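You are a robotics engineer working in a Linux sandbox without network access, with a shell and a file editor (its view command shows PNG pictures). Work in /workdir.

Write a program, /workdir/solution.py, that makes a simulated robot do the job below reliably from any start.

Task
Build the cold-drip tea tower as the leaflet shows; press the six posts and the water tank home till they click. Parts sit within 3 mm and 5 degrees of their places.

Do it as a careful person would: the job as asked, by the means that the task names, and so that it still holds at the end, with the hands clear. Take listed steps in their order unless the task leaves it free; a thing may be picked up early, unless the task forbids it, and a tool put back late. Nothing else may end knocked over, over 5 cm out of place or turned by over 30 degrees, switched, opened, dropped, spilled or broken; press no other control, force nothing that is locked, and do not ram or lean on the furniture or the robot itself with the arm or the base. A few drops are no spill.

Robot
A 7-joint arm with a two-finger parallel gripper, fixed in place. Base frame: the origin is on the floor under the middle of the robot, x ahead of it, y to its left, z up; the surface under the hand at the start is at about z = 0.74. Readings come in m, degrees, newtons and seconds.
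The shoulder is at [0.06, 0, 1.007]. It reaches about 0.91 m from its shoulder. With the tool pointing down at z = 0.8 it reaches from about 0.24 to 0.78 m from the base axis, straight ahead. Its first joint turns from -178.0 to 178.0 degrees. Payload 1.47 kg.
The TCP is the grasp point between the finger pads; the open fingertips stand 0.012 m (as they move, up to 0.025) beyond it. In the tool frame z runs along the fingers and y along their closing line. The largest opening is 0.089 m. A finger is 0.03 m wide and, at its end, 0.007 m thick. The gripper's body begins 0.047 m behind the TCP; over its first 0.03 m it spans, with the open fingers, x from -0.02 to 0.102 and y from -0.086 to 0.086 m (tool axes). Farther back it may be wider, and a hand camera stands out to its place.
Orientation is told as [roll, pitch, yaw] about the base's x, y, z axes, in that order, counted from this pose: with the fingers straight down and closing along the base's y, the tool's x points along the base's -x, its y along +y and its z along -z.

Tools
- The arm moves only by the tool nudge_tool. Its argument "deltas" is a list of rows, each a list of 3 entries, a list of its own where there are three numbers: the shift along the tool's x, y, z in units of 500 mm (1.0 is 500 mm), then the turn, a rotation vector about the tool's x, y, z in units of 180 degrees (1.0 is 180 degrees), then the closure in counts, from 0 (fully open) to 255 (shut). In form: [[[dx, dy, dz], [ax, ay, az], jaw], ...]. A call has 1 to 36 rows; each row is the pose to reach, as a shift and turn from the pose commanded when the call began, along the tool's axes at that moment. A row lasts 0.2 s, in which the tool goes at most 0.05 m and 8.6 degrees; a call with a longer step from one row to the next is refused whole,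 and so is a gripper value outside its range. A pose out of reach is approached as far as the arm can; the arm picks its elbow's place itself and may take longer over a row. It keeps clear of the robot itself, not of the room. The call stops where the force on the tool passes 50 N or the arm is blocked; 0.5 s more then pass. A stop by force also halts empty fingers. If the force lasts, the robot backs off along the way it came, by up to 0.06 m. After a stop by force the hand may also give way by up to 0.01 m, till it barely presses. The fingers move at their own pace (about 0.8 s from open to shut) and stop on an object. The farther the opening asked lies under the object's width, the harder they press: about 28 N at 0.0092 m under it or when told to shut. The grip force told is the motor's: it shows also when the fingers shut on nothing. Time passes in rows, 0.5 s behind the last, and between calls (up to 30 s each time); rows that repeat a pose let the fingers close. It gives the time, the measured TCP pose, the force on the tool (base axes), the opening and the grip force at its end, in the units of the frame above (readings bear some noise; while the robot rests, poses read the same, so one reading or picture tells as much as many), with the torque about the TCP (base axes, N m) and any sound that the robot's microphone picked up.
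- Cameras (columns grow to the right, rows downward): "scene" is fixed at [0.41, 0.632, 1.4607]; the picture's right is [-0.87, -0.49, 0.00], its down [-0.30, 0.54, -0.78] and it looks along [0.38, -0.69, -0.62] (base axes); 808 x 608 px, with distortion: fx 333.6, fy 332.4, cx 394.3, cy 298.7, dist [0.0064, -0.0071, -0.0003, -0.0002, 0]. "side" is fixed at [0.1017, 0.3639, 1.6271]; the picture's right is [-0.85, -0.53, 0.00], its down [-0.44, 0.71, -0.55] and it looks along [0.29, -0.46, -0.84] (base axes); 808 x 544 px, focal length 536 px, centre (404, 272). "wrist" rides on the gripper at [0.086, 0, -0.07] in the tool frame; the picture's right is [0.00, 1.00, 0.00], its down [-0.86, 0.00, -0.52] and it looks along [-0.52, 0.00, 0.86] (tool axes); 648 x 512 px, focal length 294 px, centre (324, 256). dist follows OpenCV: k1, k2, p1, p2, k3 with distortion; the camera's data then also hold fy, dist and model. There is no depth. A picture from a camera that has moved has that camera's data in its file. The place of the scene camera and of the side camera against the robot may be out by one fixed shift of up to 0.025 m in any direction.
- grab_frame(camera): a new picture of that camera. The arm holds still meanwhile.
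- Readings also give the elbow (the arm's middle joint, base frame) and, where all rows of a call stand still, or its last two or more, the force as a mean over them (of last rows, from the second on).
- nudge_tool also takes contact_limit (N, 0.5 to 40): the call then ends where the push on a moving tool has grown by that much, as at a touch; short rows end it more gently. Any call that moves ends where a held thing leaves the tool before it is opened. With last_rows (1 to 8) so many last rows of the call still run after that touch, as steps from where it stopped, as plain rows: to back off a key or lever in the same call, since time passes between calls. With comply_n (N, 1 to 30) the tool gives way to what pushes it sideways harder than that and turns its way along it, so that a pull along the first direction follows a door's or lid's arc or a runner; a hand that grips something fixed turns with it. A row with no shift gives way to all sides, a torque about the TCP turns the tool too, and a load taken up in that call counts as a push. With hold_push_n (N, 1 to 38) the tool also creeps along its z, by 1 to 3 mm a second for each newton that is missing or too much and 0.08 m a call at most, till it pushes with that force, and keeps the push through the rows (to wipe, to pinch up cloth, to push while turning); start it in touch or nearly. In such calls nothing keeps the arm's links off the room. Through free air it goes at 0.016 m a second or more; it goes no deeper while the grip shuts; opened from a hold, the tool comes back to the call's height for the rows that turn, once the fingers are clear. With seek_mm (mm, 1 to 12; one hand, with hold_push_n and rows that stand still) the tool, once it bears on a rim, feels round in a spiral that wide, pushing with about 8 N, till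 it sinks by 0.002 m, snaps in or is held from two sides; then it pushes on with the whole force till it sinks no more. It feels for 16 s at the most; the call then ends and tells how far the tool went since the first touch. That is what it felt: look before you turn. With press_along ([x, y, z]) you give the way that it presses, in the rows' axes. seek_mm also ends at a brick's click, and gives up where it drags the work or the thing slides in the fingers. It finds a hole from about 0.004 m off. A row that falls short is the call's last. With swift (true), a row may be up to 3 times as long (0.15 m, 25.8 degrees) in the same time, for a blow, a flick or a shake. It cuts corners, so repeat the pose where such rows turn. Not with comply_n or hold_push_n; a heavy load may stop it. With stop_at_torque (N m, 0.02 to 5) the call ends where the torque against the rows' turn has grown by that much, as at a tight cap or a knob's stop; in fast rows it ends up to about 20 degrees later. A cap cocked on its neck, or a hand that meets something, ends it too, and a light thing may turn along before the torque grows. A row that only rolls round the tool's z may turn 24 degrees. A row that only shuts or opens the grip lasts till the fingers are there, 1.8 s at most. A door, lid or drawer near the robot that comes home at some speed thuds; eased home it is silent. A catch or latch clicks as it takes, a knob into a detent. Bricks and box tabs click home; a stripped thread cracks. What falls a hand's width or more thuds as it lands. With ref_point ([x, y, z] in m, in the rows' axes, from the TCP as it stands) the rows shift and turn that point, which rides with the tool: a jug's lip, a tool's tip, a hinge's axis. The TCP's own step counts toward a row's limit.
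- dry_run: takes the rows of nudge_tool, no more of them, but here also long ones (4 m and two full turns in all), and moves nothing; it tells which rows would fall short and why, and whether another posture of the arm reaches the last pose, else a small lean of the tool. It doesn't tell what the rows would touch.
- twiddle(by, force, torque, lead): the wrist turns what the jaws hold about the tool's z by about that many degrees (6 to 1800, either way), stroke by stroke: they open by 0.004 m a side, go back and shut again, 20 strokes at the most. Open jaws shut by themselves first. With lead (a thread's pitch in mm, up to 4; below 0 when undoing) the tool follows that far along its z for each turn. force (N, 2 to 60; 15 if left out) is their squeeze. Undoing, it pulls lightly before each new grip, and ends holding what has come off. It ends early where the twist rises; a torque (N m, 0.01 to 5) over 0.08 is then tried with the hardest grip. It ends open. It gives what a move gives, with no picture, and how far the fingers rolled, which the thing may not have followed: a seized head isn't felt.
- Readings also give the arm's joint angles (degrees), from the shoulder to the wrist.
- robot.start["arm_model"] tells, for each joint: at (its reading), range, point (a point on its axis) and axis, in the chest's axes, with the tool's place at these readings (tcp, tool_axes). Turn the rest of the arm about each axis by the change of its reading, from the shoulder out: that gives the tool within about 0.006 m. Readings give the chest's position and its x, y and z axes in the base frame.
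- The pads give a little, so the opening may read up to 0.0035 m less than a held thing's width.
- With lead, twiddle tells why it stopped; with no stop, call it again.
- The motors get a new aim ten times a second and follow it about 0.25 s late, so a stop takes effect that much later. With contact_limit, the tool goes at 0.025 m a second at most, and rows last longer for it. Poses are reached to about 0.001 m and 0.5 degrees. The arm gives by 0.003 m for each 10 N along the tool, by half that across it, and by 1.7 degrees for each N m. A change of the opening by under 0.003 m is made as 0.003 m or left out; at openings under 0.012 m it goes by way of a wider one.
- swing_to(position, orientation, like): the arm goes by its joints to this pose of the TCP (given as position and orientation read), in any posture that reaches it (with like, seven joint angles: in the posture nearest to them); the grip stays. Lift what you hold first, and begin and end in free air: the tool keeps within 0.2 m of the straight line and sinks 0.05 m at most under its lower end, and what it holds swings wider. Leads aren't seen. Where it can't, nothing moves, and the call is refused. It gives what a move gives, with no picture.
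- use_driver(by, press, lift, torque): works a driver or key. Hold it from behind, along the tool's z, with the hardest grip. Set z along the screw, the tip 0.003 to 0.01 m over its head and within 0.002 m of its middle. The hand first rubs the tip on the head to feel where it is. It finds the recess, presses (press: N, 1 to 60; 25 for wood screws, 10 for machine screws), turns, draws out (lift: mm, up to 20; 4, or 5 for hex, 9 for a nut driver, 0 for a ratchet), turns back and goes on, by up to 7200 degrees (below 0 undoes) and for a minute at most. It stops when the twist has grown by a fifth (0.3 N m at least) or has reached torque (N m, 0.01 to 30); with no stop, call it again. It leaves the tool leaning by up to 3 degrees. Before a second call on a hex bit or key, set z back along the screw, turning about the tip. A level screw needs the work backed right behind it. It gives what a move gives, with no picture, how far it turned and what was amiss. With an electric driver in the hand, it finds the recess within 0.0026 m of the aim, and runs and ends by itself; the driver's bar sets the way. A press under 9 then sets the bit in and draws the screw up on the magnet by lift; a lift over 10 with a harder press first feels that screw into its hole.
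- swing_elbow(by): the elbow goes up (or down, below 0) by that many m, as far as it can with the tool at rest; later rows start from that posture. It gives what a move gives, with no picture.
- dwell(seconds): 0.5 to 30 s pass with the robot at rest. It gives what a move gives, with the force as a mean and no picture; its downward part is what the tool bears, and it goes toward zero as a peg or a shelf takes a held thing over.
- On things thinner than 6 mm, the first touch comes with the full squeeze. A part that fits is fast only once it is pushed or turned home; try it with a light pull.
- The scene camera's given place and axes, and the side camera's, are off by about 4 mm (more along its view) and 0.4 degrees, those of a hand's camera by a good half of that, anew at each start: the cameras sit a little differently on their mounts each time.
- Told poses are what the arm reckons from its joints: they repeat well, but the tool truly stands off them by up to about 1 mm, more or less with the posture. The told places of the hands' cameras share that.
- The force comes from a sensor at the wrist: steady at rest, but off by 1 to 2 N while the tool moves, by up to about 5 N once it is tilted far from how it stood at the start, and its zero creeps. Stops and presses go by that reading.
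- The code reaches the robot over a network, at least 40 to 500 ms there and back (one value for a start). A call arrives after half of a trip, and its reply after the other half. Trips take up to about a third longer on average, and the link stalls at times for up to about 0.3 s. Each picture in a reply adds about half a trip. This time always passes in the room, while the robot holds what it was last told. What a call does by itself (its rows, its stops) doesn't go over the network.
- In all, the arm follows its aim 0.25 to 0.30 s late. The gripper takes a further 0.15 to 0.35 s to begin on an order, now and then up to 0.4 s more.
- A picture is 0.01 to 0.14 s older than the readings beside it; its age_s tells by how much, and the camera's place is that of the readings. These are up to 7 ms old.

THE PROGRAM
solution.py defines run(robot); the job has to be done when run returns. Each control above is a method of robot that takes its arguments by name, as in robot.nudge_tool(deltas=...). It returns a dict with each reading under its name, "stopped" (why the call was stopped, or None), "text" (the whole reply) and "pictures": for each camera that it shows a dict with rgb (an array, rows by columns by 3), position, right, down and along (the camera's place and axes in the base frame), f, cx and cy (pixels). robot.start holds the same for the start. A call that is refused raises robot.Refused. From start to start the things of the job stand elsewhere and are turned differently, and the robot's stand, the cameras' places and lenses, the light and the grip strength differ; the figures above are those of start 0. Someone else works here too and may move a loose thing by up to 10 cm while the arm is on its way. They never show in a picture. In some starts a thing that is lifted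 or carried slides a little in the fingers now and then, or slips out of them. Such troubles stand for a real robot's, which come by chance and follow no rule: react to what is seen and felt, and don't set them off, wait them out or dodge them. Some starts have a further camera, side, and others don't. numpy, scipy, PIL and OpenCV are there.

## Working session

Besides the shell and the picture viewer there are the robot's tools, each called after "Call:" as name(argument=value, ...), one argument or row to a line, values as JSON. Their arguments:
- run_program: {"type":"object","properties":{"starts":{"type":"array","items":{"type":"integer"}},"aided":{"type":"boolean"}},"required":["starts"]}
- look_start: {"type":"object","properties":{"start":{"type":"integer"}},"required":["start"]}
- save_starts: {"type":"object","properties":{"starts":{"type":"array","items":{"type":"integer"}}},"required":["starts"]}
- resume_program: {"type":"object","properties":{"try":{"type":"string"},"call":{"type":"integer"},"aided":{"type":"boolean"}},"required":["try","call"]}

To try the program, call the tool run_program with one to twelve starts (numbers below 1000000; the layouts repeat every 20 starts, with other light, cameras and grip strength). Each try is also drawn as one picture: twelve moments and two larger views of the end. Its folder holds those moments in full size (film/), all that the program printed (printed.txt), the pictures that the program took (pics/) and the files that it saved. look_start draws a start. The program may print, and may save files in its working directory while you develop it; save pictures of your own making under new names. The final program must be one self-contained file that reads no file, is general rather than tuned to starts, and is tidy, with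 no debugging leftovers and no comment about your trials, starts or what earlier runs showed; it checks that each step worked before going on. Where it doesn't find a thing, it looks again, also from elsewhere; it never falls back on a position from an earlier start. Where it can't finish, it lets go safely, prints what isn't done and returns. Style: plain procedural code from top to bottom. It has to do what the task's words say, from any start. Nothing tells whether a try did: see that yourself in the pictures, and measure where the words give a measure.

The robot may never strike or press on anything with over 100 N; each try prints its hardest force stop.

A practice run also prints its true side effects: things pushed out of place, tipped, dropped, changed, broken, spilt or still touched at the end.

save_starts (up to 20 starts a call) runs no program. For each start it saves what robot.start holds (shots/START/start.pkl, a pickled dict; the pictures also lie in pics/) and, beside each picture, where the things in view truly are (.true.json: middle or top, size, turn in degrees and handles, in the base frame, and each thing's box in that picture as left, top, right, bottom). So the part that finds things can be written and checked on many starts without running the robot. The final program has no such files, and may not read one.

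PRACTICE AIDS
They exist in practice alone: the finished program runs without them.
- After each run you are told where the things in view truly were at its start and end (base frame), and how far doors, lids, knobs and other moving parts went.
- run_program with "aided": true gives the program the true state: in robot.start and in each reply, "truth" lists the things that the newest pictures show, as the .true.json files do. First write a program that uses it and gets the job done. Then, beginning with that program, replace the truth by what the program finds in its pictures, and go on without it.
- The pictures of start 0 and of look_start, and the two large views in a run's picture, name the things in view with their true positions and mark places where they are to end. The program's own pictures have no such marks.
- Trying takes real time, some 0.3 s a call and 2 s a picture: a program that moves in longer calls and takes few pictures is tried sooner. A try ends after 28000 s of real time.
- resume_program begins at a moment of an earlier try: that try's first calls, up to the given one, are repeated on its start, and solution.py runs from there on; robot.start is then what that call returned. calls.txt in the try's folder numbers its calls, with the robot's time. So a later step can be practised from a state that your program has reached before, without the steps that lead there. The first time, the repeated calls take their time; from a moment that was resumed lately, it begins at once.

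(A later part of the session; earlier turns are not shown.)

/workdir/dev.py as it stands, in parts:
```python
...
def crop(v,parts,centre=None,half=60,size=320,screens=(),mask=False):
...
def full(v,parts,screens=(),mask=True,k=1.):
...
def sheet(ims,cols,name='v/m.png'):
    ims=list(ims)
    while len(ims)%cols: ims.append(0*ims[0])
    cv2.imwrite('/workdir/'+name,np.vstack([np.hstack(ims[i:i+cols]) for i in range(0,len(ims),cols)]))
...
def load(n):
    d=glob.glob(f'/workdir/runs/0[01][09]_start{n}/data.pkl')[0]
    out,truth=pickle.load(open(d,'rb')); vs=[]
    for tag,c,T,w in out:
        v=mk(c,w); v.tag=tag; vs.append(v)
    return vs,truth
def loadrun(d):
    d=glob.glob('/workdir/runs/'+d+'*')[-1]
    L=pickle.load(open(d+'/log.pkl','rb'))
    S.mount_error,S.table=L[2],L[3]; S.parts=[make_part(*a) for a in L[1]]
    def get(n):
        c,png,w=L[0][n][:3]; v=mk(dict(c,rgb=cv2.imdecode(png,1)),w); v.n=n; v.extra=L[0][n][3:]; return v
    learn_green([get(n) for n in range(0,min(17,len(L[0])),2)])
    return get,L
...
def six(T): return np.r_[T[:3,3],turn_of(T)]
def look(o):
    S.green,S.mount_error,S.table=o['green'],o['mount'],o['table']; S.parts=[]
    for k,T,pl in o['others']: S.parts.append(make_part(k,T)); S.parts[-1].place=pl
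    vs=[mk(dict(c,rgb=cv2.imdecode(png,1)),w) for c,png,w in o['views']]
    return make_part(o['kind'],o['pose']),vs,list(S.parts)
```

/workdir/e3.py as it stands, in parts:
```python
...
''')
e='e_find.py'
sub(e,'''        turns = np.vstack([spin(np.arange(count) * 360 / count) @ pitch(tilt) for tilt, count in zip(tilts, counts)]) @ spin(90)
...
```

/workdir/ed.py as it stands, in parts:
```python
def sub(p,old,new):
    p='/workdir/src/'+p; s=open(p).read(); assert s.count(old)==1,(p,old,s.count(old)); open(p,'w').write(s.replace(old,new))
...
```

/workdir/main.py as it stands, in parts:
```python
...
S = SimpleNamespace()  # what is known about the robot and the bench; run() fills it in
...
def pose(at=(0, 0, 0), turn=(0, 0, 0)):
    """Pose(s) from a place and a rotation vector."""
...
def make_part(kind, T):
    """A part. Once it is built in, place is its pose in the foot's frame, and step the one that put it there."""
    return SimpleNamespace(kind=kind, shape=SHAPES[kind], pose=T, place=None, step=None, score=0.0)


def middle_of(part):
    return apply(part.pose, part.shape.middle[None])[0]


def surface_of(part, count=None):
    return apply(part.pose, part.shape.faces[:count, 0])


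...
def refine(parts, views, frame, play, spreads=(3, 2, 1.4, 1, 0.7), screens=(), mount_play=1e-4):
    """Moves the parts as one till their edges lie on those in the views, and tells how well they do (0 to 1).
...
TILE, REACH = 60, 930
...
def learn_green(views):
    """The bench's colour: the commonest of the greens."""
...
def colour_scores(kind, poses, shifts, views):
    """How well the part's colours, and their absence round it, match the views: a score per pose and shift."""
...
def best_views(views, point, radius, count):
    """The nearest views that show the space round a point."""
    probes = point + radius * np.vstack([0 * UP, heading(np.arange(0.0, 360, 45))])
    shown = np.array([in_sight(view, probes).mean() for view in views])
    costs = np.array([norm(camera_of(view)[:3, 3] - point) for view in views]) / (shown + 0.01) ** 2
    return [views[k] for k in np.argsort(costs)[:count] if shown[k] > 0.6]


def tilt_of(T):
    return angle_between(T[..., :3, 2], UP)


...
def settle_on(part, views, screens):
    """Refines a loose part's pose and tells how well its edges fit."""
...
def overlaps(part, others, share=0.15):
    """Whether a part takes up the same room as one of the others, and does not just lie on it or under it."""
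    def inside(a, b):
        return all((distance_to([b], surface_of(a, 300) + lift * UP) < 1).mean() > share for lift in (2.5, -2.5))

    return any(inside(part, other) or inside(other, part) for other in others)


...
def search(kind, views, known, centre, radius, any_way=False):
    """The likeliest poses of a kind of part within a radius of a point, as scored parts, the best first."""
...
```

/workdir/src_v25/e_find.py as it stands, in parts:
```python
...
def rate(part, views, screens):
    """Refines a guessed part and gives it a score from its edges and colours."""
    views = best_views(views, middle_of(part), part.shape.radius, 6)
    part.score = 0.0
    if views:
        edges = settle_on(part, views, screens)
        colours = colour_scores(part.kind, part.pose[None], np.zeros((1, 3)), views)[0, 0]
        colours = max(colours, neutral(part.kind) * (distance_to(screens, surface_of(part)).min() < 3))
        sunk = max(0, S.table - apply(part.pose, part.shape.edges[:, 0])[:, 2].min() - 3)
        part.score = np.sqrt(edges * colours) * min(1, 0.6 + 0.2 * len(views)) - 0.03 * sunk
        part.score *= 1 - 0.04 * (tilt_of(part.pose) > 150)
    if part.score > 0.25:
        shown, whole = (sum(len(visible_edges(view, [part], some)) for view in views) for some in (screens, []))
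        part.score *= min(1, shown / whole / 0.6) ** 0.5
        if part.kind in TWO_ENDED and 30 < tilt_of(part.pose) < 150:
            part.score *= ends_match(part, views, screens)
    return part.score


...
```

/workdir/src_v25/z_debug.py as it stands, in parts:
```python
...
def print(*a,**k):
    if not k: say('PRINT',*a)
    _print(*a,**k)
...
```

```bash
cd /workdir; export OMP_NUM_THREADS=1 OPENBLAS_NUM_THREADS=1; cat > u55.py <<'E'
from dev import *
GT=pickle.load(open('gt.pkl','rb')); ims=[]
for n in (33,38,24,20):
    vs,_=load(n); vs=[v for v in vs if v.tag!='foot']; S.mount_error=GT[n][1]; learn_green(vs)
    known=[make_part(k,T) for k,T in pickle.load(open(f'found{n}.pkl','rb')) if k not in ('amber glass','carafe')]
    f=search('amber glass',vs,known,S.shoulder,REACH); ch=[]
    for p in f:
        if not overlaps(p,ch) and len(ch)<2:
            ch.append(p); bv=best_views(vs,middle_of(p),p.shape.radius,6)
            e=refine([p],bv,p.pose,np.full(6,.01),(.7,),known); c=colour_scores(p.kind,p.pose[None],np.zeros((1,3)),bv)[0,0]
            print(n,'%.2f e%.2f c%.2f'%(p.score,e,c),middle_of(p),tilt_of(p.pose),len(bv),'low %.1f'%(surface_of(p)[:,2].min()-S.table))
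            ims+=[crop(v,[p],half=80,size=230) for v in (bv*3)[:3]]
sheet(ims,6)
E
python u55.py
```

```text
33 0.56 e0.54 c0.57 [742.16 332.79 780.91] 0.0038645606470843674 3 low 2.1
33 0.51 e0.35 c0.76 [733.88 468.45 778.64] 16.16373448438961 2 low -2.1
38 0.60 e0.56 c0.65 [530.01 515.09 779.48] 0.003973315421284443 4 low 0.7
38 0.52 e0.39 c0.74 [713.16 486.12 789.43] 165.19451279255648 2 low 14.2
24 0.65 e0.57 c0.74 [698.68 269.62 777.86] 0.0037178670166017618 6 low -0.9
24 0.46 e0.35 c0.66 [765.51 372.64 788.1 ] 163.06695824325828 4 low 12.3
20 0.62 e0.65 c0.59 [ 599.15 -298.09  781.76] 0.005042056680514287 5 low 3.0
20 0.44 e0.34 c0.59 [ 693.53 -295.89  779.55] 0.005179820508955554 6 low 0.8
```

View /workdir/v/m.png

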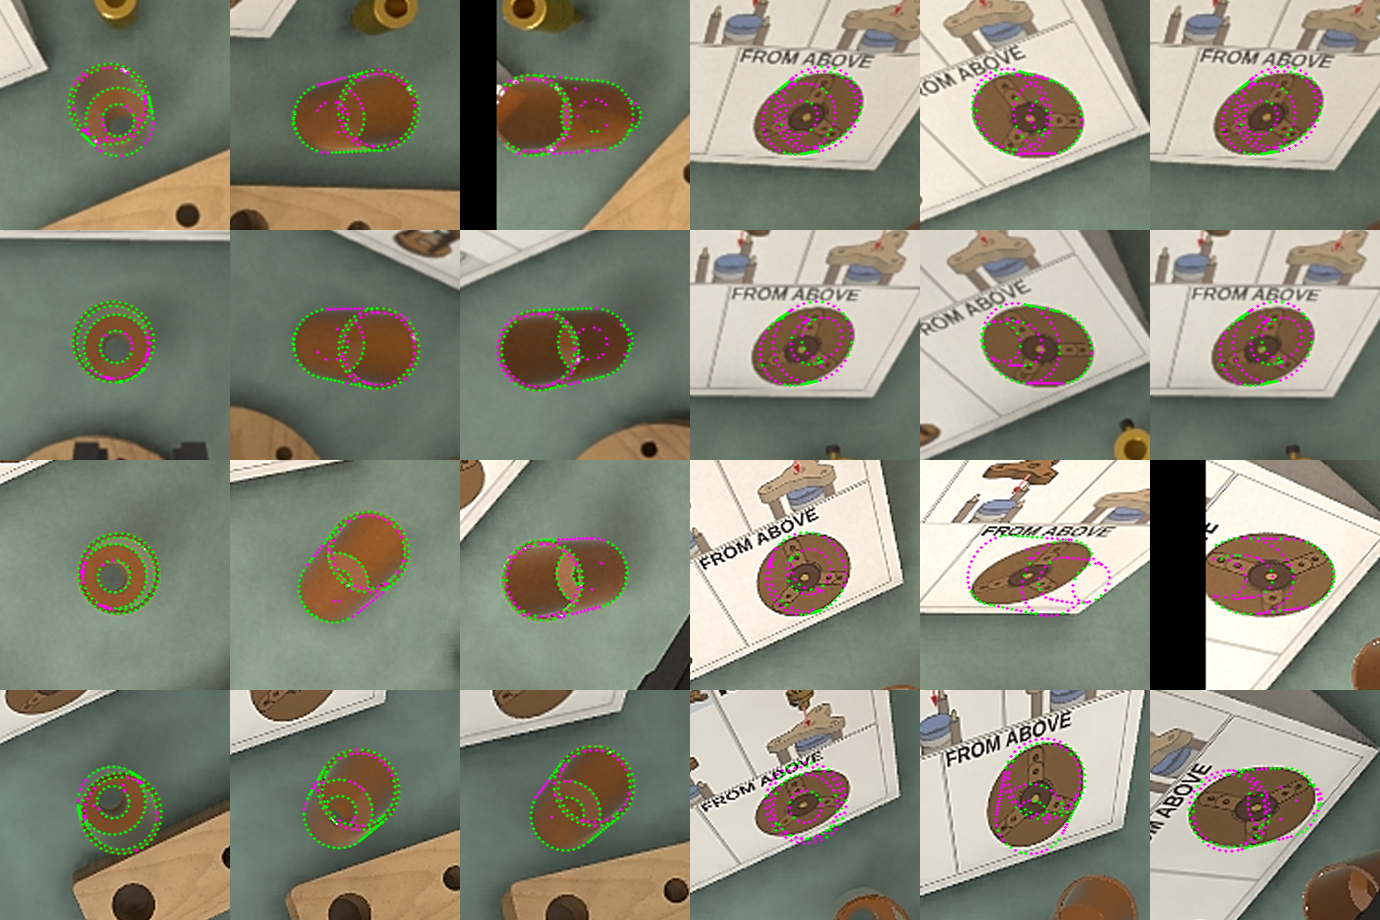

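```bash
cd /workdir; export OMP_NUM_THREADS=1 OPENBLAS_NUM_THREADS=1; cat > u56.py <<'E'
from dev import *
from collections import defaultdict
R=defaultdict(list)
def ec(p,vs,known):
    bv=best_views(vs,middle_of(p),p.shape.radius,6)
    if not bv: return
    e=settle_on(p,bv,known); c=colour_scores(p.kind,p.pose[None],np.zeros((1,3)),bv)[0,0]
    R[p.kind].append((e,c,tilt_of(p.pose)))
if sys.argv[1]=='close':
    for o in pickle.load(open('v/looks.pkl','rb')): ec(*look(o))
else:
    GT=pickle.load(open('gt.pkl','rb'))
    for n in range(20,40):
        vs,_=load(n); vs=[v for v in vs if v.tag!='foot']; gt=[make_part(*a) for a in GT[n][0]]; S.mount_error=GT[n][1]; learn_green(vs)
        for p in gt: ec(p,vs,[g for g in gt if g is not p])
for k,r in R.items():
    r=np.array(r); s=np.sqrt(r[:,0]*r[:,1]); s2=np.sqrt(r[:,0]*np.minimum(r[:,1],1.2*r[:,0]))
    print('%-12s n%3d e'%(k,len(r)),np.percentile(r[:,0],[0,10,50]),'c',np.percentile(r[:,1],[0,10,50,100]),'s',np.percentile(s,[0,10,50]),'capped',np.percentile(s2,[0,10,50]))
print(np.array(R['amber glass']).T)
E
python u56.py close > o1.txt & python u56.py far > o2.txt; wait; cat o1.txt o2.txt
```

```text
thick post   n 61 e [0.54 0.62 0.7 ] c [0.33 0.38 0.42 0.67] s [0.44 0.51 0.55] capped [0.44 0.51 0.55]
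thin post    n 74 e [0.5  0.62 0.71] c [0.38 0.41 0.48 0.75] s [0.5  0.53 0.59] capped [0.5  0.53 0.59]
tank         n100 e [0.29 0.37 0.43] c [0.35 0.47 0.57 0.7 ] s [0.41 0.43 0.49] capped [0.32 0.41 0.46]
amber glass  n 61 e [0.42 0.47 0.58] c [0.26 0.47 0.6  0.74] s [0.39 0.48 0.59] capped [0.39 0.48 0.57]
carafe       n 49 e [0.33 0.4  0.5 ] c [0.19 0.33 0.4  0.65] s [0.31 0.37 0.45] capped [0.31 0.37 0.44]
infuser      n 45 e [0.36 0.59 0.69] c [0.4  0.48 0.61 0.74] s [0.46 0.56 0.64] capped [0.39 0.56 0.64]
dish         n 43 e [0.46 0.66 0.75] c [0.37 0.8  0.84 0.91] s [0.41 0.75 0.79] capped [0.41 0.72 0.79]
small shelf  n 11 e [0.55 0.6  0.81] c [0.44 0.46 0.58 0.61] s [0.49 0.53 0.69] capped [0.49 0.53 0.69]
nozzle       n 48 e [0.5  0.58 0.68] c [0.64 0.68 0.72 0.85] s [0.59 0.65 0.7 ] capped [0.55 0.64 0.7 ]
lid          n 37 e [0.57 0.66 0.74] c [0.65 0.68 0.72 0.76] s [0.65 0.69 0.73] capped [0.62 0.69 0.73]
large shelf  n 18 e [0.77 0.78 0.83] c [0.53 0.54 0.55 0.58] s [0.64 0.65 0.68] capped [0.64 0.65 0.68]
[[  0.55   0.58   0.52   0.55   0.47   0.45   0.46   0.46   0.65   0.65   0.66   0.51   0.66   0.53   0.51   0.47   0.6    0.51   0.64   0.6    0.6    0.61   0.67
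    0.61   0.51   0.48   0.57   0.53   0.46   0.61   0.53   0.69   0.53   0.56   0.61   0.64   0.52   0.68   0.53   0.6    0.65   0.48   0.42   0.58   0.6    0.63
    0.7    0.6    0.63   0.6    0.59   0.57   0.58   0.57   0.55   0.66   0.6    0.61   0.59   0.58   0.63]
 [  0.58   0.49   0.47   0.64   0.69   0.69   0.54   0.54   0.61   0.67   0.57   0.53   0.61   0.52   0.53   0.64   0.6    0.41   0.67   0.66   0.38   0.63   0.63
    0.69   0.73   0.72   0.69   0.62   0.68   0.49   0.54   0.59   0.43   0.64   0.65   0.6    0.55   0.69   0.55   0.54   0.59   0.69   0.52   0.54   0.69   0.74
    0.65   0.53   0.65   0.6    0.62   0.54   0.65   0.66   0.59   0.65   0.71   0.6    0.26   0.38   0.33]
 [  0.    84.14  84.54  88.92  90.42  90.15  90.34  88.56   0.     0.     0.     0.     0.    88.86  89.04  89.7    0.     0.     0.     0.   180.    89.58   0.
    0.     0.     0.    88.93  89.03  89.52   0.     0.     0.     0.     0.     0.     0.     0.     0.     0.     0.     0.     0.    89.29  84.59   0.     0.
    0.     0.     0.     0.     0.     0.     0.     0.     0.     0.     0.     0.    89.89  89.86  90.25]]
foot         n 20 e [0.69 0.71 0.78] c [0.64 0.7  0.76 0.83] s [0.66 0.71 0.78] capped [0.66 0.71 0.78]
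carafe       n 20 e [0.37 0.39 0.46] c [0.18 0.26 0.33 0.5 ] s [0.27 0.33 0.4 ] capped [0.27 0.33 0.4 ]
large shelf  n 20 e [0.69 0.78 0.83] c [0.47 0.53 0.56 0.6 ] s [0.61 0.65 0.68] capped [0.61 0.65 0.68]
amber glass  n 20 e [0.47 0.5  0.54] c [0.44 0.54 0.6  0.8 ] s [0.47 0.52 0.57] capped [0.47 0.51 0.56]
infuser      n 20 e [0.51 0.58 0.64] c [0.48 0.58 0.66 0.74] s [0.56 0.61 0.64] capped [0.56 0.61 0.64]
dish         n 20 e [0.33 0.38 0.75] c [0.23 0.43 0.85 0.9 ] s [0.28 0.4  0.8 ] capped [0.28 0.4  0.8 ]
small shelf  n 20 e [0.53 0.66 0.8 ] c [0.19 0.49 0.61 0.64] s [0.32 0.57 0.7 ] capped [0.32 0.57 0.7 ]
nozzle       n 20 e [0.52 0.63 0.7 ] c [0.61 0.7  0.74 0.85] s [0.6  0.68 0.72] capped [0.57 0.68 0.72]
lid          n 20 e [0.12 0.51 0.69] c [0.01 0.53 0.7  0.76] s [0.03 0.52 0.7 ] capped [0.03 0.52 0.7 ]
thick post   n 60 e [0.59 0.66 0.73] c [0.22 0.32 0.38 0.45] s [0.4  0.48 0.52] capped [0.4  0.48 0.52]
thin post    n 60 e [0.59 0.64 0.71] c [0.2  0.32 0.39 0.51] s [0.36 0.46 0.54] capped [0.36 0.46 0.54]
tank         n 20 e [0.19 0.21 0.42] c [0.29 0.31 0.61 0.72] s [0.25 0.27 0.52] capped [0.21 0.23 0.46]
[[ 0.64  0.47  0.5   0.56  0.57  0.57  0.53  0.54  0.57  0.55  0.51  0.56  0.48  0.52  0.53  0.55  0.52  0.5   0.57  0.51]
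 [ 0.55  0.59  0.44  0.56  0.8   0.64  0.46  0.56  0.57  0.55  0.65  0.73  0.77  0.56  0.65  0.64  0.67  0.59  0.66  0.6 ]
 [ 0.    0.    0.    0.    0.   84.41  0.    0.    0.    0.   89.21  0.    0.    0.    0.    0.    0.    0.    0.    0.  ]]
```

```bash
cd /workdir; python - <<'E'
from ed import *
sub('e_find.py','''        sunk = max(0,''','''        if part.kind == "amber glass":  # the leaflet has drawings of its colour and size
            colours = min(colours, 1.2 * edges)
        sunk = max(0,''')
E
sh build.sh src/z_debug.py; awk 'length>120' src/[a-w]_*.py
```

```text
(no output)
```

Call:
run_program(
  starts=[160,164,165,170,173,178],
  aided=true,
)

```text
start 160: the program ran to its end; ended at 1456 s after 873 calls; force stops 0; side effects: none; picture: runs/028_start160/film.png
truly, at the start (base frame, m): tower foot middle [0.421, -0.123, 0.751], turned 174.0 degrees; small carafe middle [0.271, -0.059, 0.779], turned 133.0 degrees; large oak shelf middle [0.541, 0.153, 0.747], turned 16.0 degrees; amber brewing glass middle [0.599, -0.298, 0.775], turned -60.0 degrees; steel infuser middle [0.354, -0.485, 0.763], turned 58.0 degrees; drip dish middle [0.442, -0.498, 0.748], turned 6.0 degrees; small oak shelf middle [0.397, -0.311, 0.747], turned 137.0 degrees; drip nozzle middle [0.233, -0.514, 0.761], turned 136.0 degrees; tank lid middle [0.272, -0.224, 0.753], turned 180.0 degrees; thick post middle [0.333, 0.198, 0.808], turned -82.0 degrees; thick post middle [0.34, 0.146, 0.808], turned -82.0 degrees; thick post middle [0.347, 0.095, 0.808], turned -82.0 degrees; thin post middle [0.277, 0.19, 0.8], turned -82.0 degrees; thin post middle [0.284, 0.138, 0.8], turned -82.0 degrees; thin post middle [0.292, 0.087, 0.8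], turned -82.0 degrees; water tank middle [0.267, -0.371, 0.769], turned -26.0 degrees
truly, at the end (base frame, m): tower foot middle [0.422, -0.123, 0.751], turned 174.0 degrees; small carafe middle [0.422, -0.124, 0.794], turned 83.0 degrees; large oak shelf middle [0.438, -0.115, 0.868], turned -66.0 degrees; amber brewing glass middle [0.422, -0.123, 0.888], turned -51.0 degrees; steel infuser middle [0.422, -0.123, 0.911], turned 112.0 degrees; drip dish middle [0.422, -0.123, 0.936], turned 30.0 degrees; small oak shelf middle [0.421, -0.135, 0.965], turned 174.0 degrees; drip nozzle middle [0.422, -0.117, 0.972], turned 174.0 degrees; tank lid middle [0.422, -0.123, 1.058], turned -156.0 degrees; thick post middle [0.366, -0.083, 0.812], turned 153.0 degrees; thick post middle [0.414, -0.191, 0.812], turned 166.0 degrees; thick post middle [0.484, -0.096, 0.812], turned -42.0 degrees; thin post middle [0.384, -0.096, 0.917], turned -13.0 degrees; thin post middle [0.417, -0.168, 0.917], turned 153.0 degrees; thin post middle [0.464, -0.104, 0.917], turned -118.0 degrees; water tank middle [0.422, -0.122, 1.016], turned -90.0 degrees
The tower is built.
real time 1743

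start 164: the program ran to its end; ended at 1419 s after 854 calls; force stops 0; side effects: none; picture: runs/028_start164/film.png
truly, at the start (base frame, m): tower foot middle [0.477, 0.331, 0.751], turned -51.0 degrees; small carafe middle [0.287, 0.297, 0.779], turned 111.0 degrees; large oak shelf middle [0.33, 0.508, 0.747], turned 133.0 degrees; amber brewing glass middle [0.698, 0.27, 0.775], turned 85.0 degrees; steel infuser middle [0.833, 0.051, 0.763], turned -70.0 degrees; drip dish middle [0.406, 0.059, 0.748], turned -109.0 degrees; small oak shelf middle [0.533, -0.026, 0.747], turned 125.0 degrees; drip nozzle middle [0.737, 0.141, 0.753], turned 146.0 degrees; tank lid middle [0.382, 0.19, 0.753], turned 79.0 degrees; thick post middle [0.198, 0.473, 0.808], turned -63.0 degrees; thick post middle [0.221, 0.427, 0.808], turned -63.0 degrees; thick post middle [0.245, 0.381, 0.808], turned -63.0 degrees; thin post middle [0.148, 0.448, 0.8], turned -63.0 degrees; thin post middle [0.172, 0.401, 0.8], turned -63.0 degrees; thin post middle [0.195, 0.355, 0.8], turned -63.0 degrees; water tank middle [0.568, 0.08, 0.768], turned 26.0 degrees
truly, at the end (base frame, m): tower foot middle [0.477, 0.331, 0.751], turned -50.0 degrees; small carafe middle [0.477, 0.33, 0.794], turned 127.0 degrees; large oak shelf middle [0.46, 0.336, 0.868], turned 70.0 degrees; amber brewing glass middle [0.475, 0.33, 0.888], turned 126.0 degrees; steel infuser middle [0.476, 0.33, 0.911], turned -76.0 degrees; drip dish middle [0.476, 0.33, 0.936], turned -115.0 degrees; small oak shelf middle [0.478, 0.318, 0.965], turned -170.0 degrees; drip nozzle middle [0.476, 0.335, 0.972], turned -170.0 degrees; tank lid middle [0.476, 0.33, 1.058], turned 119.0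 degrees; thick post middle [0.488, 0.263, 0.812], turned -158.0 degrees; thick post middle [0.413, 0.354, 0.812], turned -54.0 degrees; thick post middle [0.529, 0.374, 0.812], turned -68.0 degrees; thin post middle [0.484, 0.285, 0.917], turned 141.0 degrees; thin post middle [0.433, 0.346, 0.917], turned -23.0 degrees; thin post middle [0.511, 0.359, 0.917], turned -144.0 degrees; water tank middle [0.477, 0.329, 1.016], turned 28.0 degrees
The tower is built.
real time 1692

start 165: the program ran to its end; ended at 1557 s after 876 calls; force stops 0; side effects: none; picture: runs/028_start165/film.png
truly, at the start (base frame, m): tower foot middle [0.5, 0.046, 0.751], turned 131.0 degrees; small carafe middle [0.343, 0.461, 0.779], turned -177.0 degrees; large oak shelf middle [0.565, 0.266, 0.747], turned -5.0 degrees; amber brewing glass middle [0.671, -0.129, 0.767], turned 126.0 degrees; steel infuser middle [0.345, -0.393, 0.763], turned -70.0 degrees; drip dish middle [0.446, -0.393, 0.748], turned 10.0 degrees; small oak shelf middle [0.435, -0.206, 0.747], turned -82.0 degrees; drip nozzle middle [0.675, -0.254, 0.761], turned 54.0 degrees; tank lid middle [0.303, -0.144, 0.753], turned -80.0 degrees; thick post middle [0.425, 0.343, 0.808], turned -84.0 degrees; thick post middle [0.43, 0.291, 0.808], turned -84.0 degrees; thick post middle [0.435, 0.24, 0.808], turned -84.0 degrees; thin post middle [0.369, 0.337, 0.8], turned -84.0 degrees; thin post middle [0.374, 0.286, 0.8], turned -84.0 degrees; thin post middle [0.38, 0.234, 0.8], turned -84.0 degrees; water tank middle [0.348, -0.254, 0.769], turned 133.0 degrees
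truly, at the end (base frame, m): tower foot middle [0.5, 0.046, 0.751], turned 131.0 degrees; small carafe middle [0.499, 0.046, 0.794], turned 134.0 degrees; large oak shelf middle [0.497, 0.064, 0.868], turned 11.0 degrees; amber brewing glass middle [0.501, 0.048, 0.888], turned -137.0 degrees; steel infuser middle [0.501, 0.047, 0.911], turned -30.0 degrees; drip dish middle [0.5, 0.048, 0.936], turned 35.0 degrees; small oak shelf middle [0.511, 0.044, 0.965], turned -109.0 degrees; drip nozzle middle [0.506, 0.051, 0.972], turned 131.0 degrees; tank lid middle [0.501, 0.048, 1.058], turned -84.0 degrees; thick post middle [0.564, 0.024, 0.812], turned -134.0 degrees; thick post middle [0.448, 0.002, 0.812], turned -133.0 degrees; thick post middle [0.487, 0.113, 0.812], turned -103.0 degrees; thin post middle [0.544, 0.032, 0.917], turned -164.0 degrees; thin post middle [0.465, 0.017, 0.917], turned 47.0 degrees; thin post middle [0.492, 0.092, 0.917], turned -58.0 degrees; water tank middle [0.501, 0.048, 1.016], turned 101.0 degrees
The tower is built.
real time 1745

start 170: the program ran to its end; ended at 1681 s after 1004 calls; force stops 0; side effects: none; picture: runs/028_start170/film.png
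truly, at the start (base frame, m): tower foot middle [0.403, 0.441, 0.751], turned 68.0 degrees; small carafe middle [0.174, 0.38, 0.779], turned -25.0 degrees; large oak shelf middle [0.247, 0.638, 0.747], turned -58.0 degrees; amber brewing glass middle [0.74, 0.342, 0.765], turned -55.0 degrees; steel infuser middle [0.577, 0.014, 0.763], turned -53.0 degrees; drip dish middle [0.378, 0.155, 0.748], turned -67.0 degrees; small oak shelf middle [0.517, 0.189, 0.747], turned -40.0 degrees; drip nozzle middle [0.823, 0.363, 0.753], turned 109.0 degrees; tank lid middle [0.246, 0.28, 0.753], turned -174.0 degrees; thick post middle [0.098, 0.558, 0.808], turned -51.0 degrees; thick post middle [0.13, 0.517, 0.808], turned -51.0 degrees; thick post middle [0.163, 0.477, 0.808], turned -51.0 degrees; thin post middle [0.054, 0.523, 0.8], turned -51.0 degrees; thin post middle [0.087, 0.483, 0.8], turned -51.0 degrees; thin post middle [0.119, 0.442, 0.8], turned -51.0 degrees; water tank middle [0.524, 0.194, 0.784], turned -4.0 degrees
truly, at the end (base frame, m): tower foot middle [0.403, 0.441, 0.751], turned 68.0 degrees; small carafe middle [0.404, 0.441, 0.794], turned -17.0 degrees; large oak shelf middle [0.417, 0.451, 0.868], turned -52.0 degrees; amber brewing glass middle [0.404, 0.441, 0.888], turned -176.0 degrees; steel infuser middle [0.404, 0.441, 0.911], turned -30.0 degrees; drip dish middle [0.404, 0.441, 0.936], turned -74.0 degrees; small oak shelf middle [0.393, 0.445, 0.965], turned 68.0 degrees; drip nozzle middle [0.403, 0.445, 0.972], turned -168.0 degrees; tank lid middle [0.403, 0.44, 1.058], turned 134.0 degrees; thick post middle [0.34, 0.466, 0.812], turned -44.0 degrees; thick post middle [0.412, 0.373, 0.812], turned 0.0 degrees; thick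 post middle [0.456, 0.482, 0.812], turned -74.0 degrees; thin post middle [0.41, 0.395, 0.917], turned 151.0 degrees; thin post middle [0.361, 0.458, 0.917], turned -29.0 degrees; thin post middle [0.44, 0.469, 0.917], turned -149.0 degrees; water tank middle [0.404, 0.439, 1.016], turned -58.0 degrees
The tower is built.
real time 1929

start 173: the program ran to its end; ended at 1472 s after 924 calls; force stops 0; side effects: none; picture: runs/028_start173/film.png
truly, at the start (base frame, m): tower foot middle [0.473, 0.449, 0.751], turned 141.0 degrees; small carafe middle [0.223, 0.395, 0.779], turned 20.0 degrees; large oak shelf middle [0.254, 0.591, 0.747], turned 28.0 degrees; amber brewing glass middle [0.743, 0.332, 0.775], turned 119.0 degrees; steel infuser middle [0.766, 0.065, 0.763], turned 145.0 degrees; drip dish middle [0.679, 0.134, 0.748], turned -80.0 degrees; small oak shelf middle [0.464, 0.141, 0.747], turned 138.0 degrees; drip nozzle middle [0.823, 0.368, 0.761], turned 136.0 degrees; tank lid middle [0.315, 0.268, 0.753], turned 178.0 degrees; thick post middle [0.093, 0.534, 0.808], turned -36.0 degrees; thick post middle [0.135, 0.504, 0.808], turned -36.0 degrees; thick post middle [0.177, 0.473, 0.808], turned -36.0 degrees; thin post middle [0.06, 0.489, 0.8], turned -36.0 degrees; thin post middle [0.102, 0.459, 0.8], turned -36.0 degrees; thin post middle [0.144, 0.428, 0.8], turned -36.0 degrees; water tank middle [0.616, 0.23, 0.769], turned -149.0 degrees
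truly, at the end (base frame, m): tower foot middle [0.473, 0.449, 0.751], turned 141.0 degrees; small carafe middle [0.474, 0.449, 0.794], turned 41.0 degrees; large oak shelf middle [0.467, 0.466, 0.868], turned 21.0 degrees; amber brewing glass middle [0.473, 0.449, 0.888], turned 96.0 degrees; steel infuser middle [0.473, 0.449, 0.911], turned -149.0 degrees; drip dish middle [0.473, 0.449, 0.936], turned -73.0 degrees; small oak shelf middle [0.467, 0.44, 0.965], turned 141.0 degrees; drip nozzle middle [0.479, 0.454, 0.972], turned 142.0 degrees; tank lid middle [0.474, 0.449, 1.058], turned -101.0 degrees; thick post middle [0.43, 0.396, 0.812], turned -136.0 degrees; thick post middle [0.54, 0.439, 0.812], turned -120.0 degrees; thick post middle [0.448, 0.513, 0.812], turned -61.0 degrees; thin post middle [0.519, 0.442, 0.917], turned 45.0 degrees; thin post middle [0.445, 0.413, 0.917], turned -120.0 degrees; thin post middle [0.457, 0.492, 0.917], turned 135.0 degrees; water tank middle [0.475, 0.449, 1.016], turned 127.0 degrees
Trying again: the fingers did not close on the dish.
The tower is built.
real time 1749

start 178: the program ran to its end; ended at 1554 s after 916 calls; force stops 0; side effects: none; picture: runs/028_start178/film.png
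truly, at the start (base frame, m): tower foot middle [0.414, 0.418, 0.751], turned 59.0 degrees; small carafe middle [0.238, 0.357, 0.779], turned -104.0 degrees; large oak shelf middle [0.243, 0.634, 0.747], turned 18.0 degrees; amber brewing glass middle [0.53, 0.516, 0.775], turned -28.0 degrees; steel infuser middle [0.687, 0.127, 0.763], turned -65.0 degrees; drip dish middle [0.424, 0.144, 0.748], turned -45.0 degrees; small oak shelf middle [0.536, 0.248, 0.747], turned 59.0 degrees; drip nozzle middle [0.675, 0.404, 0.761], turned 141.0 degrees; tank lid middle [0.349, 0.237, 0.753], turned 58.0 degrees; thick post middle [0.102, 0.551, 0.808], turned -41.0 degrees; thick post middle [0.141, 0.517, 0.808], turned -41.0 degrees; thick post middle [0.18, 0.482, 0.808], turned -41.0 degrees; thin post middle [0.065, 0.509, 0.8], turned -41.0 degrees; thin post middle [0.104, 0.475, 0.8], turned -41.0 degrees; thin post middle [0.143, 0.44, 0.8], turned -41.0 degrees; water tank middle [0.59, 0.06, 0.769], turned -152.0 degrees
truly, at the end (base frame, m): tower foot middle [0.413, 0.418, 0.751], turned 59.0 degrees; small carafe middle [0.414, 0.418, 0.794], turned -137.0 degrees; large oak shelf middle [0.428, 0.426, 0.868], turned -61.0 degrees; amber brewing glass middle [0.413, 0.418, 0.888], turned -157.0 degrees; steel infuser middle [0.413, 0.418, 0.911], turned -36.0 degrees; drip dish middle [0.413, 0.418, 0.936], turned -61.0 degrees; small oak shelf middle [0.412, 0.405, 0.965], turned 179.0 degrees; drip nozzle middle [0.417, 0.414, 0.972], turned 63.0 degrees; tank lid middle [0.412, 0.418, 1.058], turned 73.0 degrees; thick post middle [0.355, 0.453, 0.812], turned -37.0 degrees; thick post middle [0.412, 0.35, 0.812], turned 4.0 degrees; thick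 post middle [0.473, 0.451, 0.812], turned -42.0 degrees; thin post middle [0.412, 0.372, 0.917], turned 139.0 degrees; thin post middle [0.373, 0.441, 0.917], turned -26.0 degrees; thin post middle [0.453, 0.44, 0.917], turned -146.0 degrees; water tank middle [0.412, 0.417, 1.016], turned 150.0 degrees
Trying again: the carafe slipped out of the fingers.
Trying again: the amber glass is no longer where it was.
The tower is built.
real time 1790
```

```bash
cd /workdir; export OMP_NUM_THREADS=1 OPENBLAS_NUM_THREADS=1; cat u27.py; python u27.py 028 2>&1 | tail -20; grep -n -B8 -A12 "did not close" runs/028_start173/log.txt | cut -c1-220; grep -n -B6 -A10 "PRINT Trying" runs/028_start178/log.txt | cut -c1-220
```

```text
from dev import *
def axis(t):
    k=NAMES[t['name']]; c=1000*np.array(t['centre'])
    if k in SHELVES:
        e=SHAPES[k].edges[:,0]; off=(e[:,0].min()+e[:,0].max())/2
        return (c-off*heading(t['yaw']+90))[:2]
    if k=='nozzle': return (c-6.05*heading(t['yaw']-90))[:2]
    return c[:2]
order=['carafe','thick post','large shelf','amber glass','infuser','dish','thin post','small shelf','nozzle','tank','lid']
print(' '*14,*['%-11s'%k for k in order]); R=[]
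for d in sorted(sum([glob.glob('runs/'+a+'*') for a in sys.argv[1:]],[])):
    try: L=pickle.load(open(d+'/log.pkl','rb'))
    except Exception: continue
    tr=L[0][-1][5]
    if not tr: continue
    tr=[t for t in tr if t['name'] in NAMES]
    g=lambda k:[axis(t) for t in tr if NAMES[t['name']]==k]
    if not g('foot') or not g('lid') or norm(g('lid')[0]-g('foot')[0])>10: continue
    o=np.array([np.mean(g(k),0)-g('foot')[0] if g(k) else (np.nan,np.nan) for k in order]); R.append(o)
    print('%-14s'%d[5:],*['%4.1f %4.1f  '%tuple(x) for x in o],'| max %.1f'%np.nanmax(norm(o)))
R=np.array(R); print('rms'.ljust(14),*['%4.1f       '%x for x in np.sqrt(np.nanmean(norm(R)**2,0))])
print('>3'.ljust(14),*['%4d       '%x for x in (norm(R)>3).sum(0)],len(R))
               carafe      thick post  large shelf amber glass infuser     dish        thin post   small shelf nozzle      tank        lid        
028_start160    0.0 -1.0   -0.7 -0.3   -0.0  0.9    0.0  0.0    0.0  0.0    0.0  0.0   -0.3  0.3    0.2 -0.3   -0.6 -0.0    0.0  1.0    0.0  0.0   | max 1.0
028_start164    0.0 -1.0   -0.3 -0.7   -0.5 -1.0   -2.0 -1.0   -1.0 -1.0   -1.0 -1.0   -1.0 -1.0   -1.0 -1.4    0.1 -2.0    0.0 -2.0   -1.0 -1.0   | max 2.2
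028_start165   -1.0  0.0   -0.3  0.3    0.3  0.8    1.0  2.0    1.0  1.0    0.0  2.0    0.3  1.0   -0.1  1.8    1.4  1.0    1.0  2.0    1.0  2.0   | max 2.2
028_start170    1.0  0.0   -0.3 -0.7    0.2 -0.8    1.0  0.0    1.0  0.0    1.0  0.0    0.7 -0.3    0.9 -0.4    1.3 -1.9    1.0 -2.0    0.0 -1.0   | max 2.3
028_start173    1.0  0.0   -0.3  0.3    0.3  0.6    0.0  0.0    0.0  0.0    0.0  0.0    0.7  0.0    1.4  0.2    2.3  0.2    2.0  0.0    1.0  0.0   | max 2.3
028_start178    1.0  0.0    0.3  0.0   -0.3 -0.5    0.0  0.0    0.0  0.0    0.0  0.0   -0.3 -0.3   -0.8 -1.2   -1.4 -1.3   -1.0 -1.0   -1.0  0.0   | max 1.9
rms             1.0         0.6         0.8         1.4         0.9         1.1         0.9         1.4         1.9         1.9         1.3       
>3                0           0           0           0           0           0           0           0           0           0           0        6
140-1073    #481 nudge_tool stop: stopped in row 4: the force on the tool changed by as much as was asked; the commanded pose now lies on the ro | heard None F [0.5, 1.0, 1.4] w 0.0536 at [474. 450. 947.] 
141-1073   approach [15.7 -2.  -7. ] True off [ 0.6  0.2 -0.8] 0.4 F [0.5, 1.0, 1.4]
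142-1077  tower v84 True fits 0.69 0.72 change [0.  0.3] 0.01 ERR [ 1.2  0.3 -0. ] tilt 0/0
143-1078  seat True True fits 0.76 0.76 [ 0.6  0.2 -0.8  0.1 -0.2 -0. ] ERR [-0.  -0.2 -0.3] tilt 0/0
144-1078 == dish (call 485)
145-1086 inspect dish 0.83->0.77 moved 0.3 tilt 0 [680. 134. 748.] [85, 86] ERR [ 1.1 -0.3  0. ] tilt 0/0
146-1091 plan dish cost 2.2 tilt 0 open 76 [12. 45.  0. 84. -0. 50. 12.] 
147-1098   approach [20  6  0] False off [0.3 0.6 0. ] 0.2 F [0.5, 1.0, 0.5]
148:1102 PRINT Trying again: the fingers did not close on the dish.
149-1102 == dish (call 506)
150-1105    TRUTH moved drip dish [679. 134. 748.] [592. 145. 748.]
151-1109 inspect dish 0.77->0.74 moved 88.5 tilt 0 [592. 145. 748.] [88, 89] ERR [ 0.5 -0.4  0.3] tilt 0/0
152-1113 plan dish cost 2.6 tilt 0 open 76 [ 15.  31.  -0. 109.  -0.  40. -30.] 
153-1122   approach [20  6  0] False off [0.1 0.1 0.1] 0.2 F [0.2, 0.9, 0.6]
154-1125  took: v90 fit 0.75/0.73 shift [0.1 0.2 0. ] w 52.7
155-1130   carried, off [-4. -0.  5.  1. -3. -1.  2.]
156-1132   carried, off [-5.  1.  6. -1. -2.  1.  1.]
157-1135   swung [39. 29. 13. 69. -6. 83. -0.] [47. 28. -0. 69. -0. 82. -4.]
158-1138  grip v91 fits [7.3 7.3 5.2 6.4 4.4] change [ 0.1 -0.1  0.2] [-0. -0.  0.] ERR [ 0.6  0.1 -0.2] tilt 0/0
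159-1139  tower v91 True fits 0.67 0.69 change [ 0.3 -0.4] 0.03 ERR [ 1.5 -0.1 -0. ] tilt 0/0
160-1141   approach [14.3] False off [ 0.1 -0.4 13.9] 0.1 F [0.2, 1.1, 0.1]
11- 637 inspect carafe 0.46->0.46 moved 0.2 tilt 0 [238. 357. 773.] [43, 44] ERR [0.1 0.5 0.7] tilt 0/0
12- 640 plan carafe cost 0.9 tilt 0 open 75 [ 64.   6.  -0. 143.   0.  31. -11.] 
13- 648   approach [20  6  0] False off [0.6 0.5 0.1] 0.4 F [-0.2, 0.0, -0.1]
14- 654  took: v45 fit 0.47/0.48 shift [-0.3 -0.2 -0.1] w 51.6
15- 656    #162 nudge_tool stop: stopped in row 7: the held thing left the tool; the commanded pose is now the measured one | heard None F [-0.4, 0.4, -0.2] w 0.0392 at [342. 405. 842.] [ 57.  14.  -2. 121.   1.  45.   8
16- 656 SLIP carafe at [342.1 405.2 824.3] low 52 from [237.7 357.3 740.6] foot [413.  417.7]
17: 658 PRINT Trying again: the carafe slipped out of the fingers.
18- 658 == carafe (call 164)
19- 661    TRUTH moved small carafe [238. 357. 779.] [289. 410. 779.]
20- 669 inspect carafe 0.00->0.37 moved 74.6 tilt 0 [289. 410. 773.] [46, 47] ERR [-0.3  0.1  0.2] tilt 0/0
21- 669 == carafe (call 170)
22- 679 inspect carafe 0.37->0.39 moved 0.3 tilt 0 [289. 410. 773.] [48, 49] ERR [-0.3  0.2  0.5] tilt 0/0
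23- 681 plan carafe cost 1.8 tilt 0 open 75 [ 61.  16.   0. 128.   0.  35.  61.] 
24- 687   approach [20  6  0] False off [-0.   0.4  0. ] 0.2 F [-0.4, 0.4, -0.2]
25- 693  took: v50 fit 0.54/0.49 shift [-0.5  0.2 -0.2] w 52.4
26- 698  grip v51 fits [5.2 5.2 3.6 4.2 3.1] change [ 0.1 -0.3  0.7] [-0.  -0.1 -0. ] ERR [-2.1 -0.   0. ] tilt 0/0
27- 698  tower v51 True fits 0.73 0.73 change [-0.1  0. ] 0.02 ERR [-1.2 -0.3  0.3] tilt 0/0
--
115-1005  tower v77 True fits 0.65 0.76 change [0.2 0.4] 0.09 ERR [-0.5 -0.3  0.3] tilt 0/0
116-1005  seat True True fits 0.71 0.72 [-0.6  0.2 -0.4 -0.1  0.1  0. ] ERR [-0.7  0.1 -0. ] tilt 0/0
117-1005 == amber glass (call 403)
118-1017 inspect amber glass 0.57->0.58 moved 0.6 tilt 0 [530. 516. 779.] [78, 79] ERR [-0.3 -0.5 -0.7] tilt 0/0
119-1022 plan amber glass cost 1.6 tilt 0 open 74 [ 48.  58.  -0.  55.   0.  67. -27.] 
120-1031    TRUTH moved amber brewing glass [530. 516. 775.] [531. 564. 766.]
121:1031 PRINT Trying again: the amber glass is no longer where it was.
122-1031 == amber glass (call 418)
123-1042 inspect amber glass 0.58->0.50 moved 45.0 tilt 90 [531. 558. 766.] [81, 82] ERR [ 0.7 -0.7  0.4] tilt 90/90
124-1046 plan amber glass cost 5.5 tilt 75 open 74 [ 46.  54.   1.  71.  13.  44. -48.] 
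125-1059   approach [20  6  0] False off [ 0.5 -0.  -1.5] 0.3 F [-0.2, 0.6, -0.2]
126-1066  took: v83 fit 0.60/0.55 shift [-0.8  0.5 -0.2] w 51.6
127-1082  grip v84 fits [6.4 6.6 4.4 3.7 3.4] change [-0.  -0.5  1.1] [ 0.  -0.8 -0.1] ERR [0.2 0.2 0.1] tilt 1/0
128-1082  tower v84 True fits 0.76 0.77 change [ 0.  -0.6] 0.00 ERR [-0.4 -0.9  0.3] tilt 0/0
129-1084   approach [29.2] False off [-0.2  0.6 29.2] 0.2 F [0.0, -0.2, -1.0]
130-1089  grip v85 fits [6.2 6.2 4.5 3.9 3.7] change [-0.1 -0.1  0.3] [ 0.  -0.3 -0. ] ERR [-0.1 -0.2  0.5] tilt 1/0
131-1089  tower v85 True fits 0.63 0.67 change [0.1 1.4] 0.35 ERR [-0.4  0.5  0.3] tilt 0/0
```

```bash
cd /workdir; export OMP_NUM_THREADS=1 OPENBLAS_NUM_THREADS=1; sed -n 400,422p runs/028_start178/calls.txt | cut -c1-260; cat > u57.py <<'E'
from dev import *
get,L=loadrun('028_start178')
sheet([full(get(n),[],mask=False) for n in (78,79,80,81)],4)
for n in (78,79,80): print(n,six(get(n).tool))
E
python u57.py
```

```text
400 753.9 s nudge_tool
401 755.6 s nudge_tool
402 756.8 s dwell
403 757.0 s grab_frame
404 761.3 s swing_to
405 762.5 s swing_to
406 763.7 s dwell
407 763.8 s grab_frame
408 765.4 s swing_to
409 767.5 s swing_to
410 768.6 s swing_to
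411 769.8 s dwell
412 769.9 s grab_frame
413 778.8 s nudge_tool
414 780.8 s swing_to
415 784.0 s swing_to
416 785.2 s swing_to
417 786.4 s dwell
418 786.5 s grab_frame
419 789.3 s swing_to
420 790.5 s dwell
421 790.7 s grab_frame
422 792.1 s swing_to
78 [507.98 528.58 914.79  42.83 159.89  -5.36]
79 [ 581.37  425.7   868.67  -69.19 -119.78  -28.85]
80 [529.61 515.24 861.34 142.74 109.57   0.15]
```

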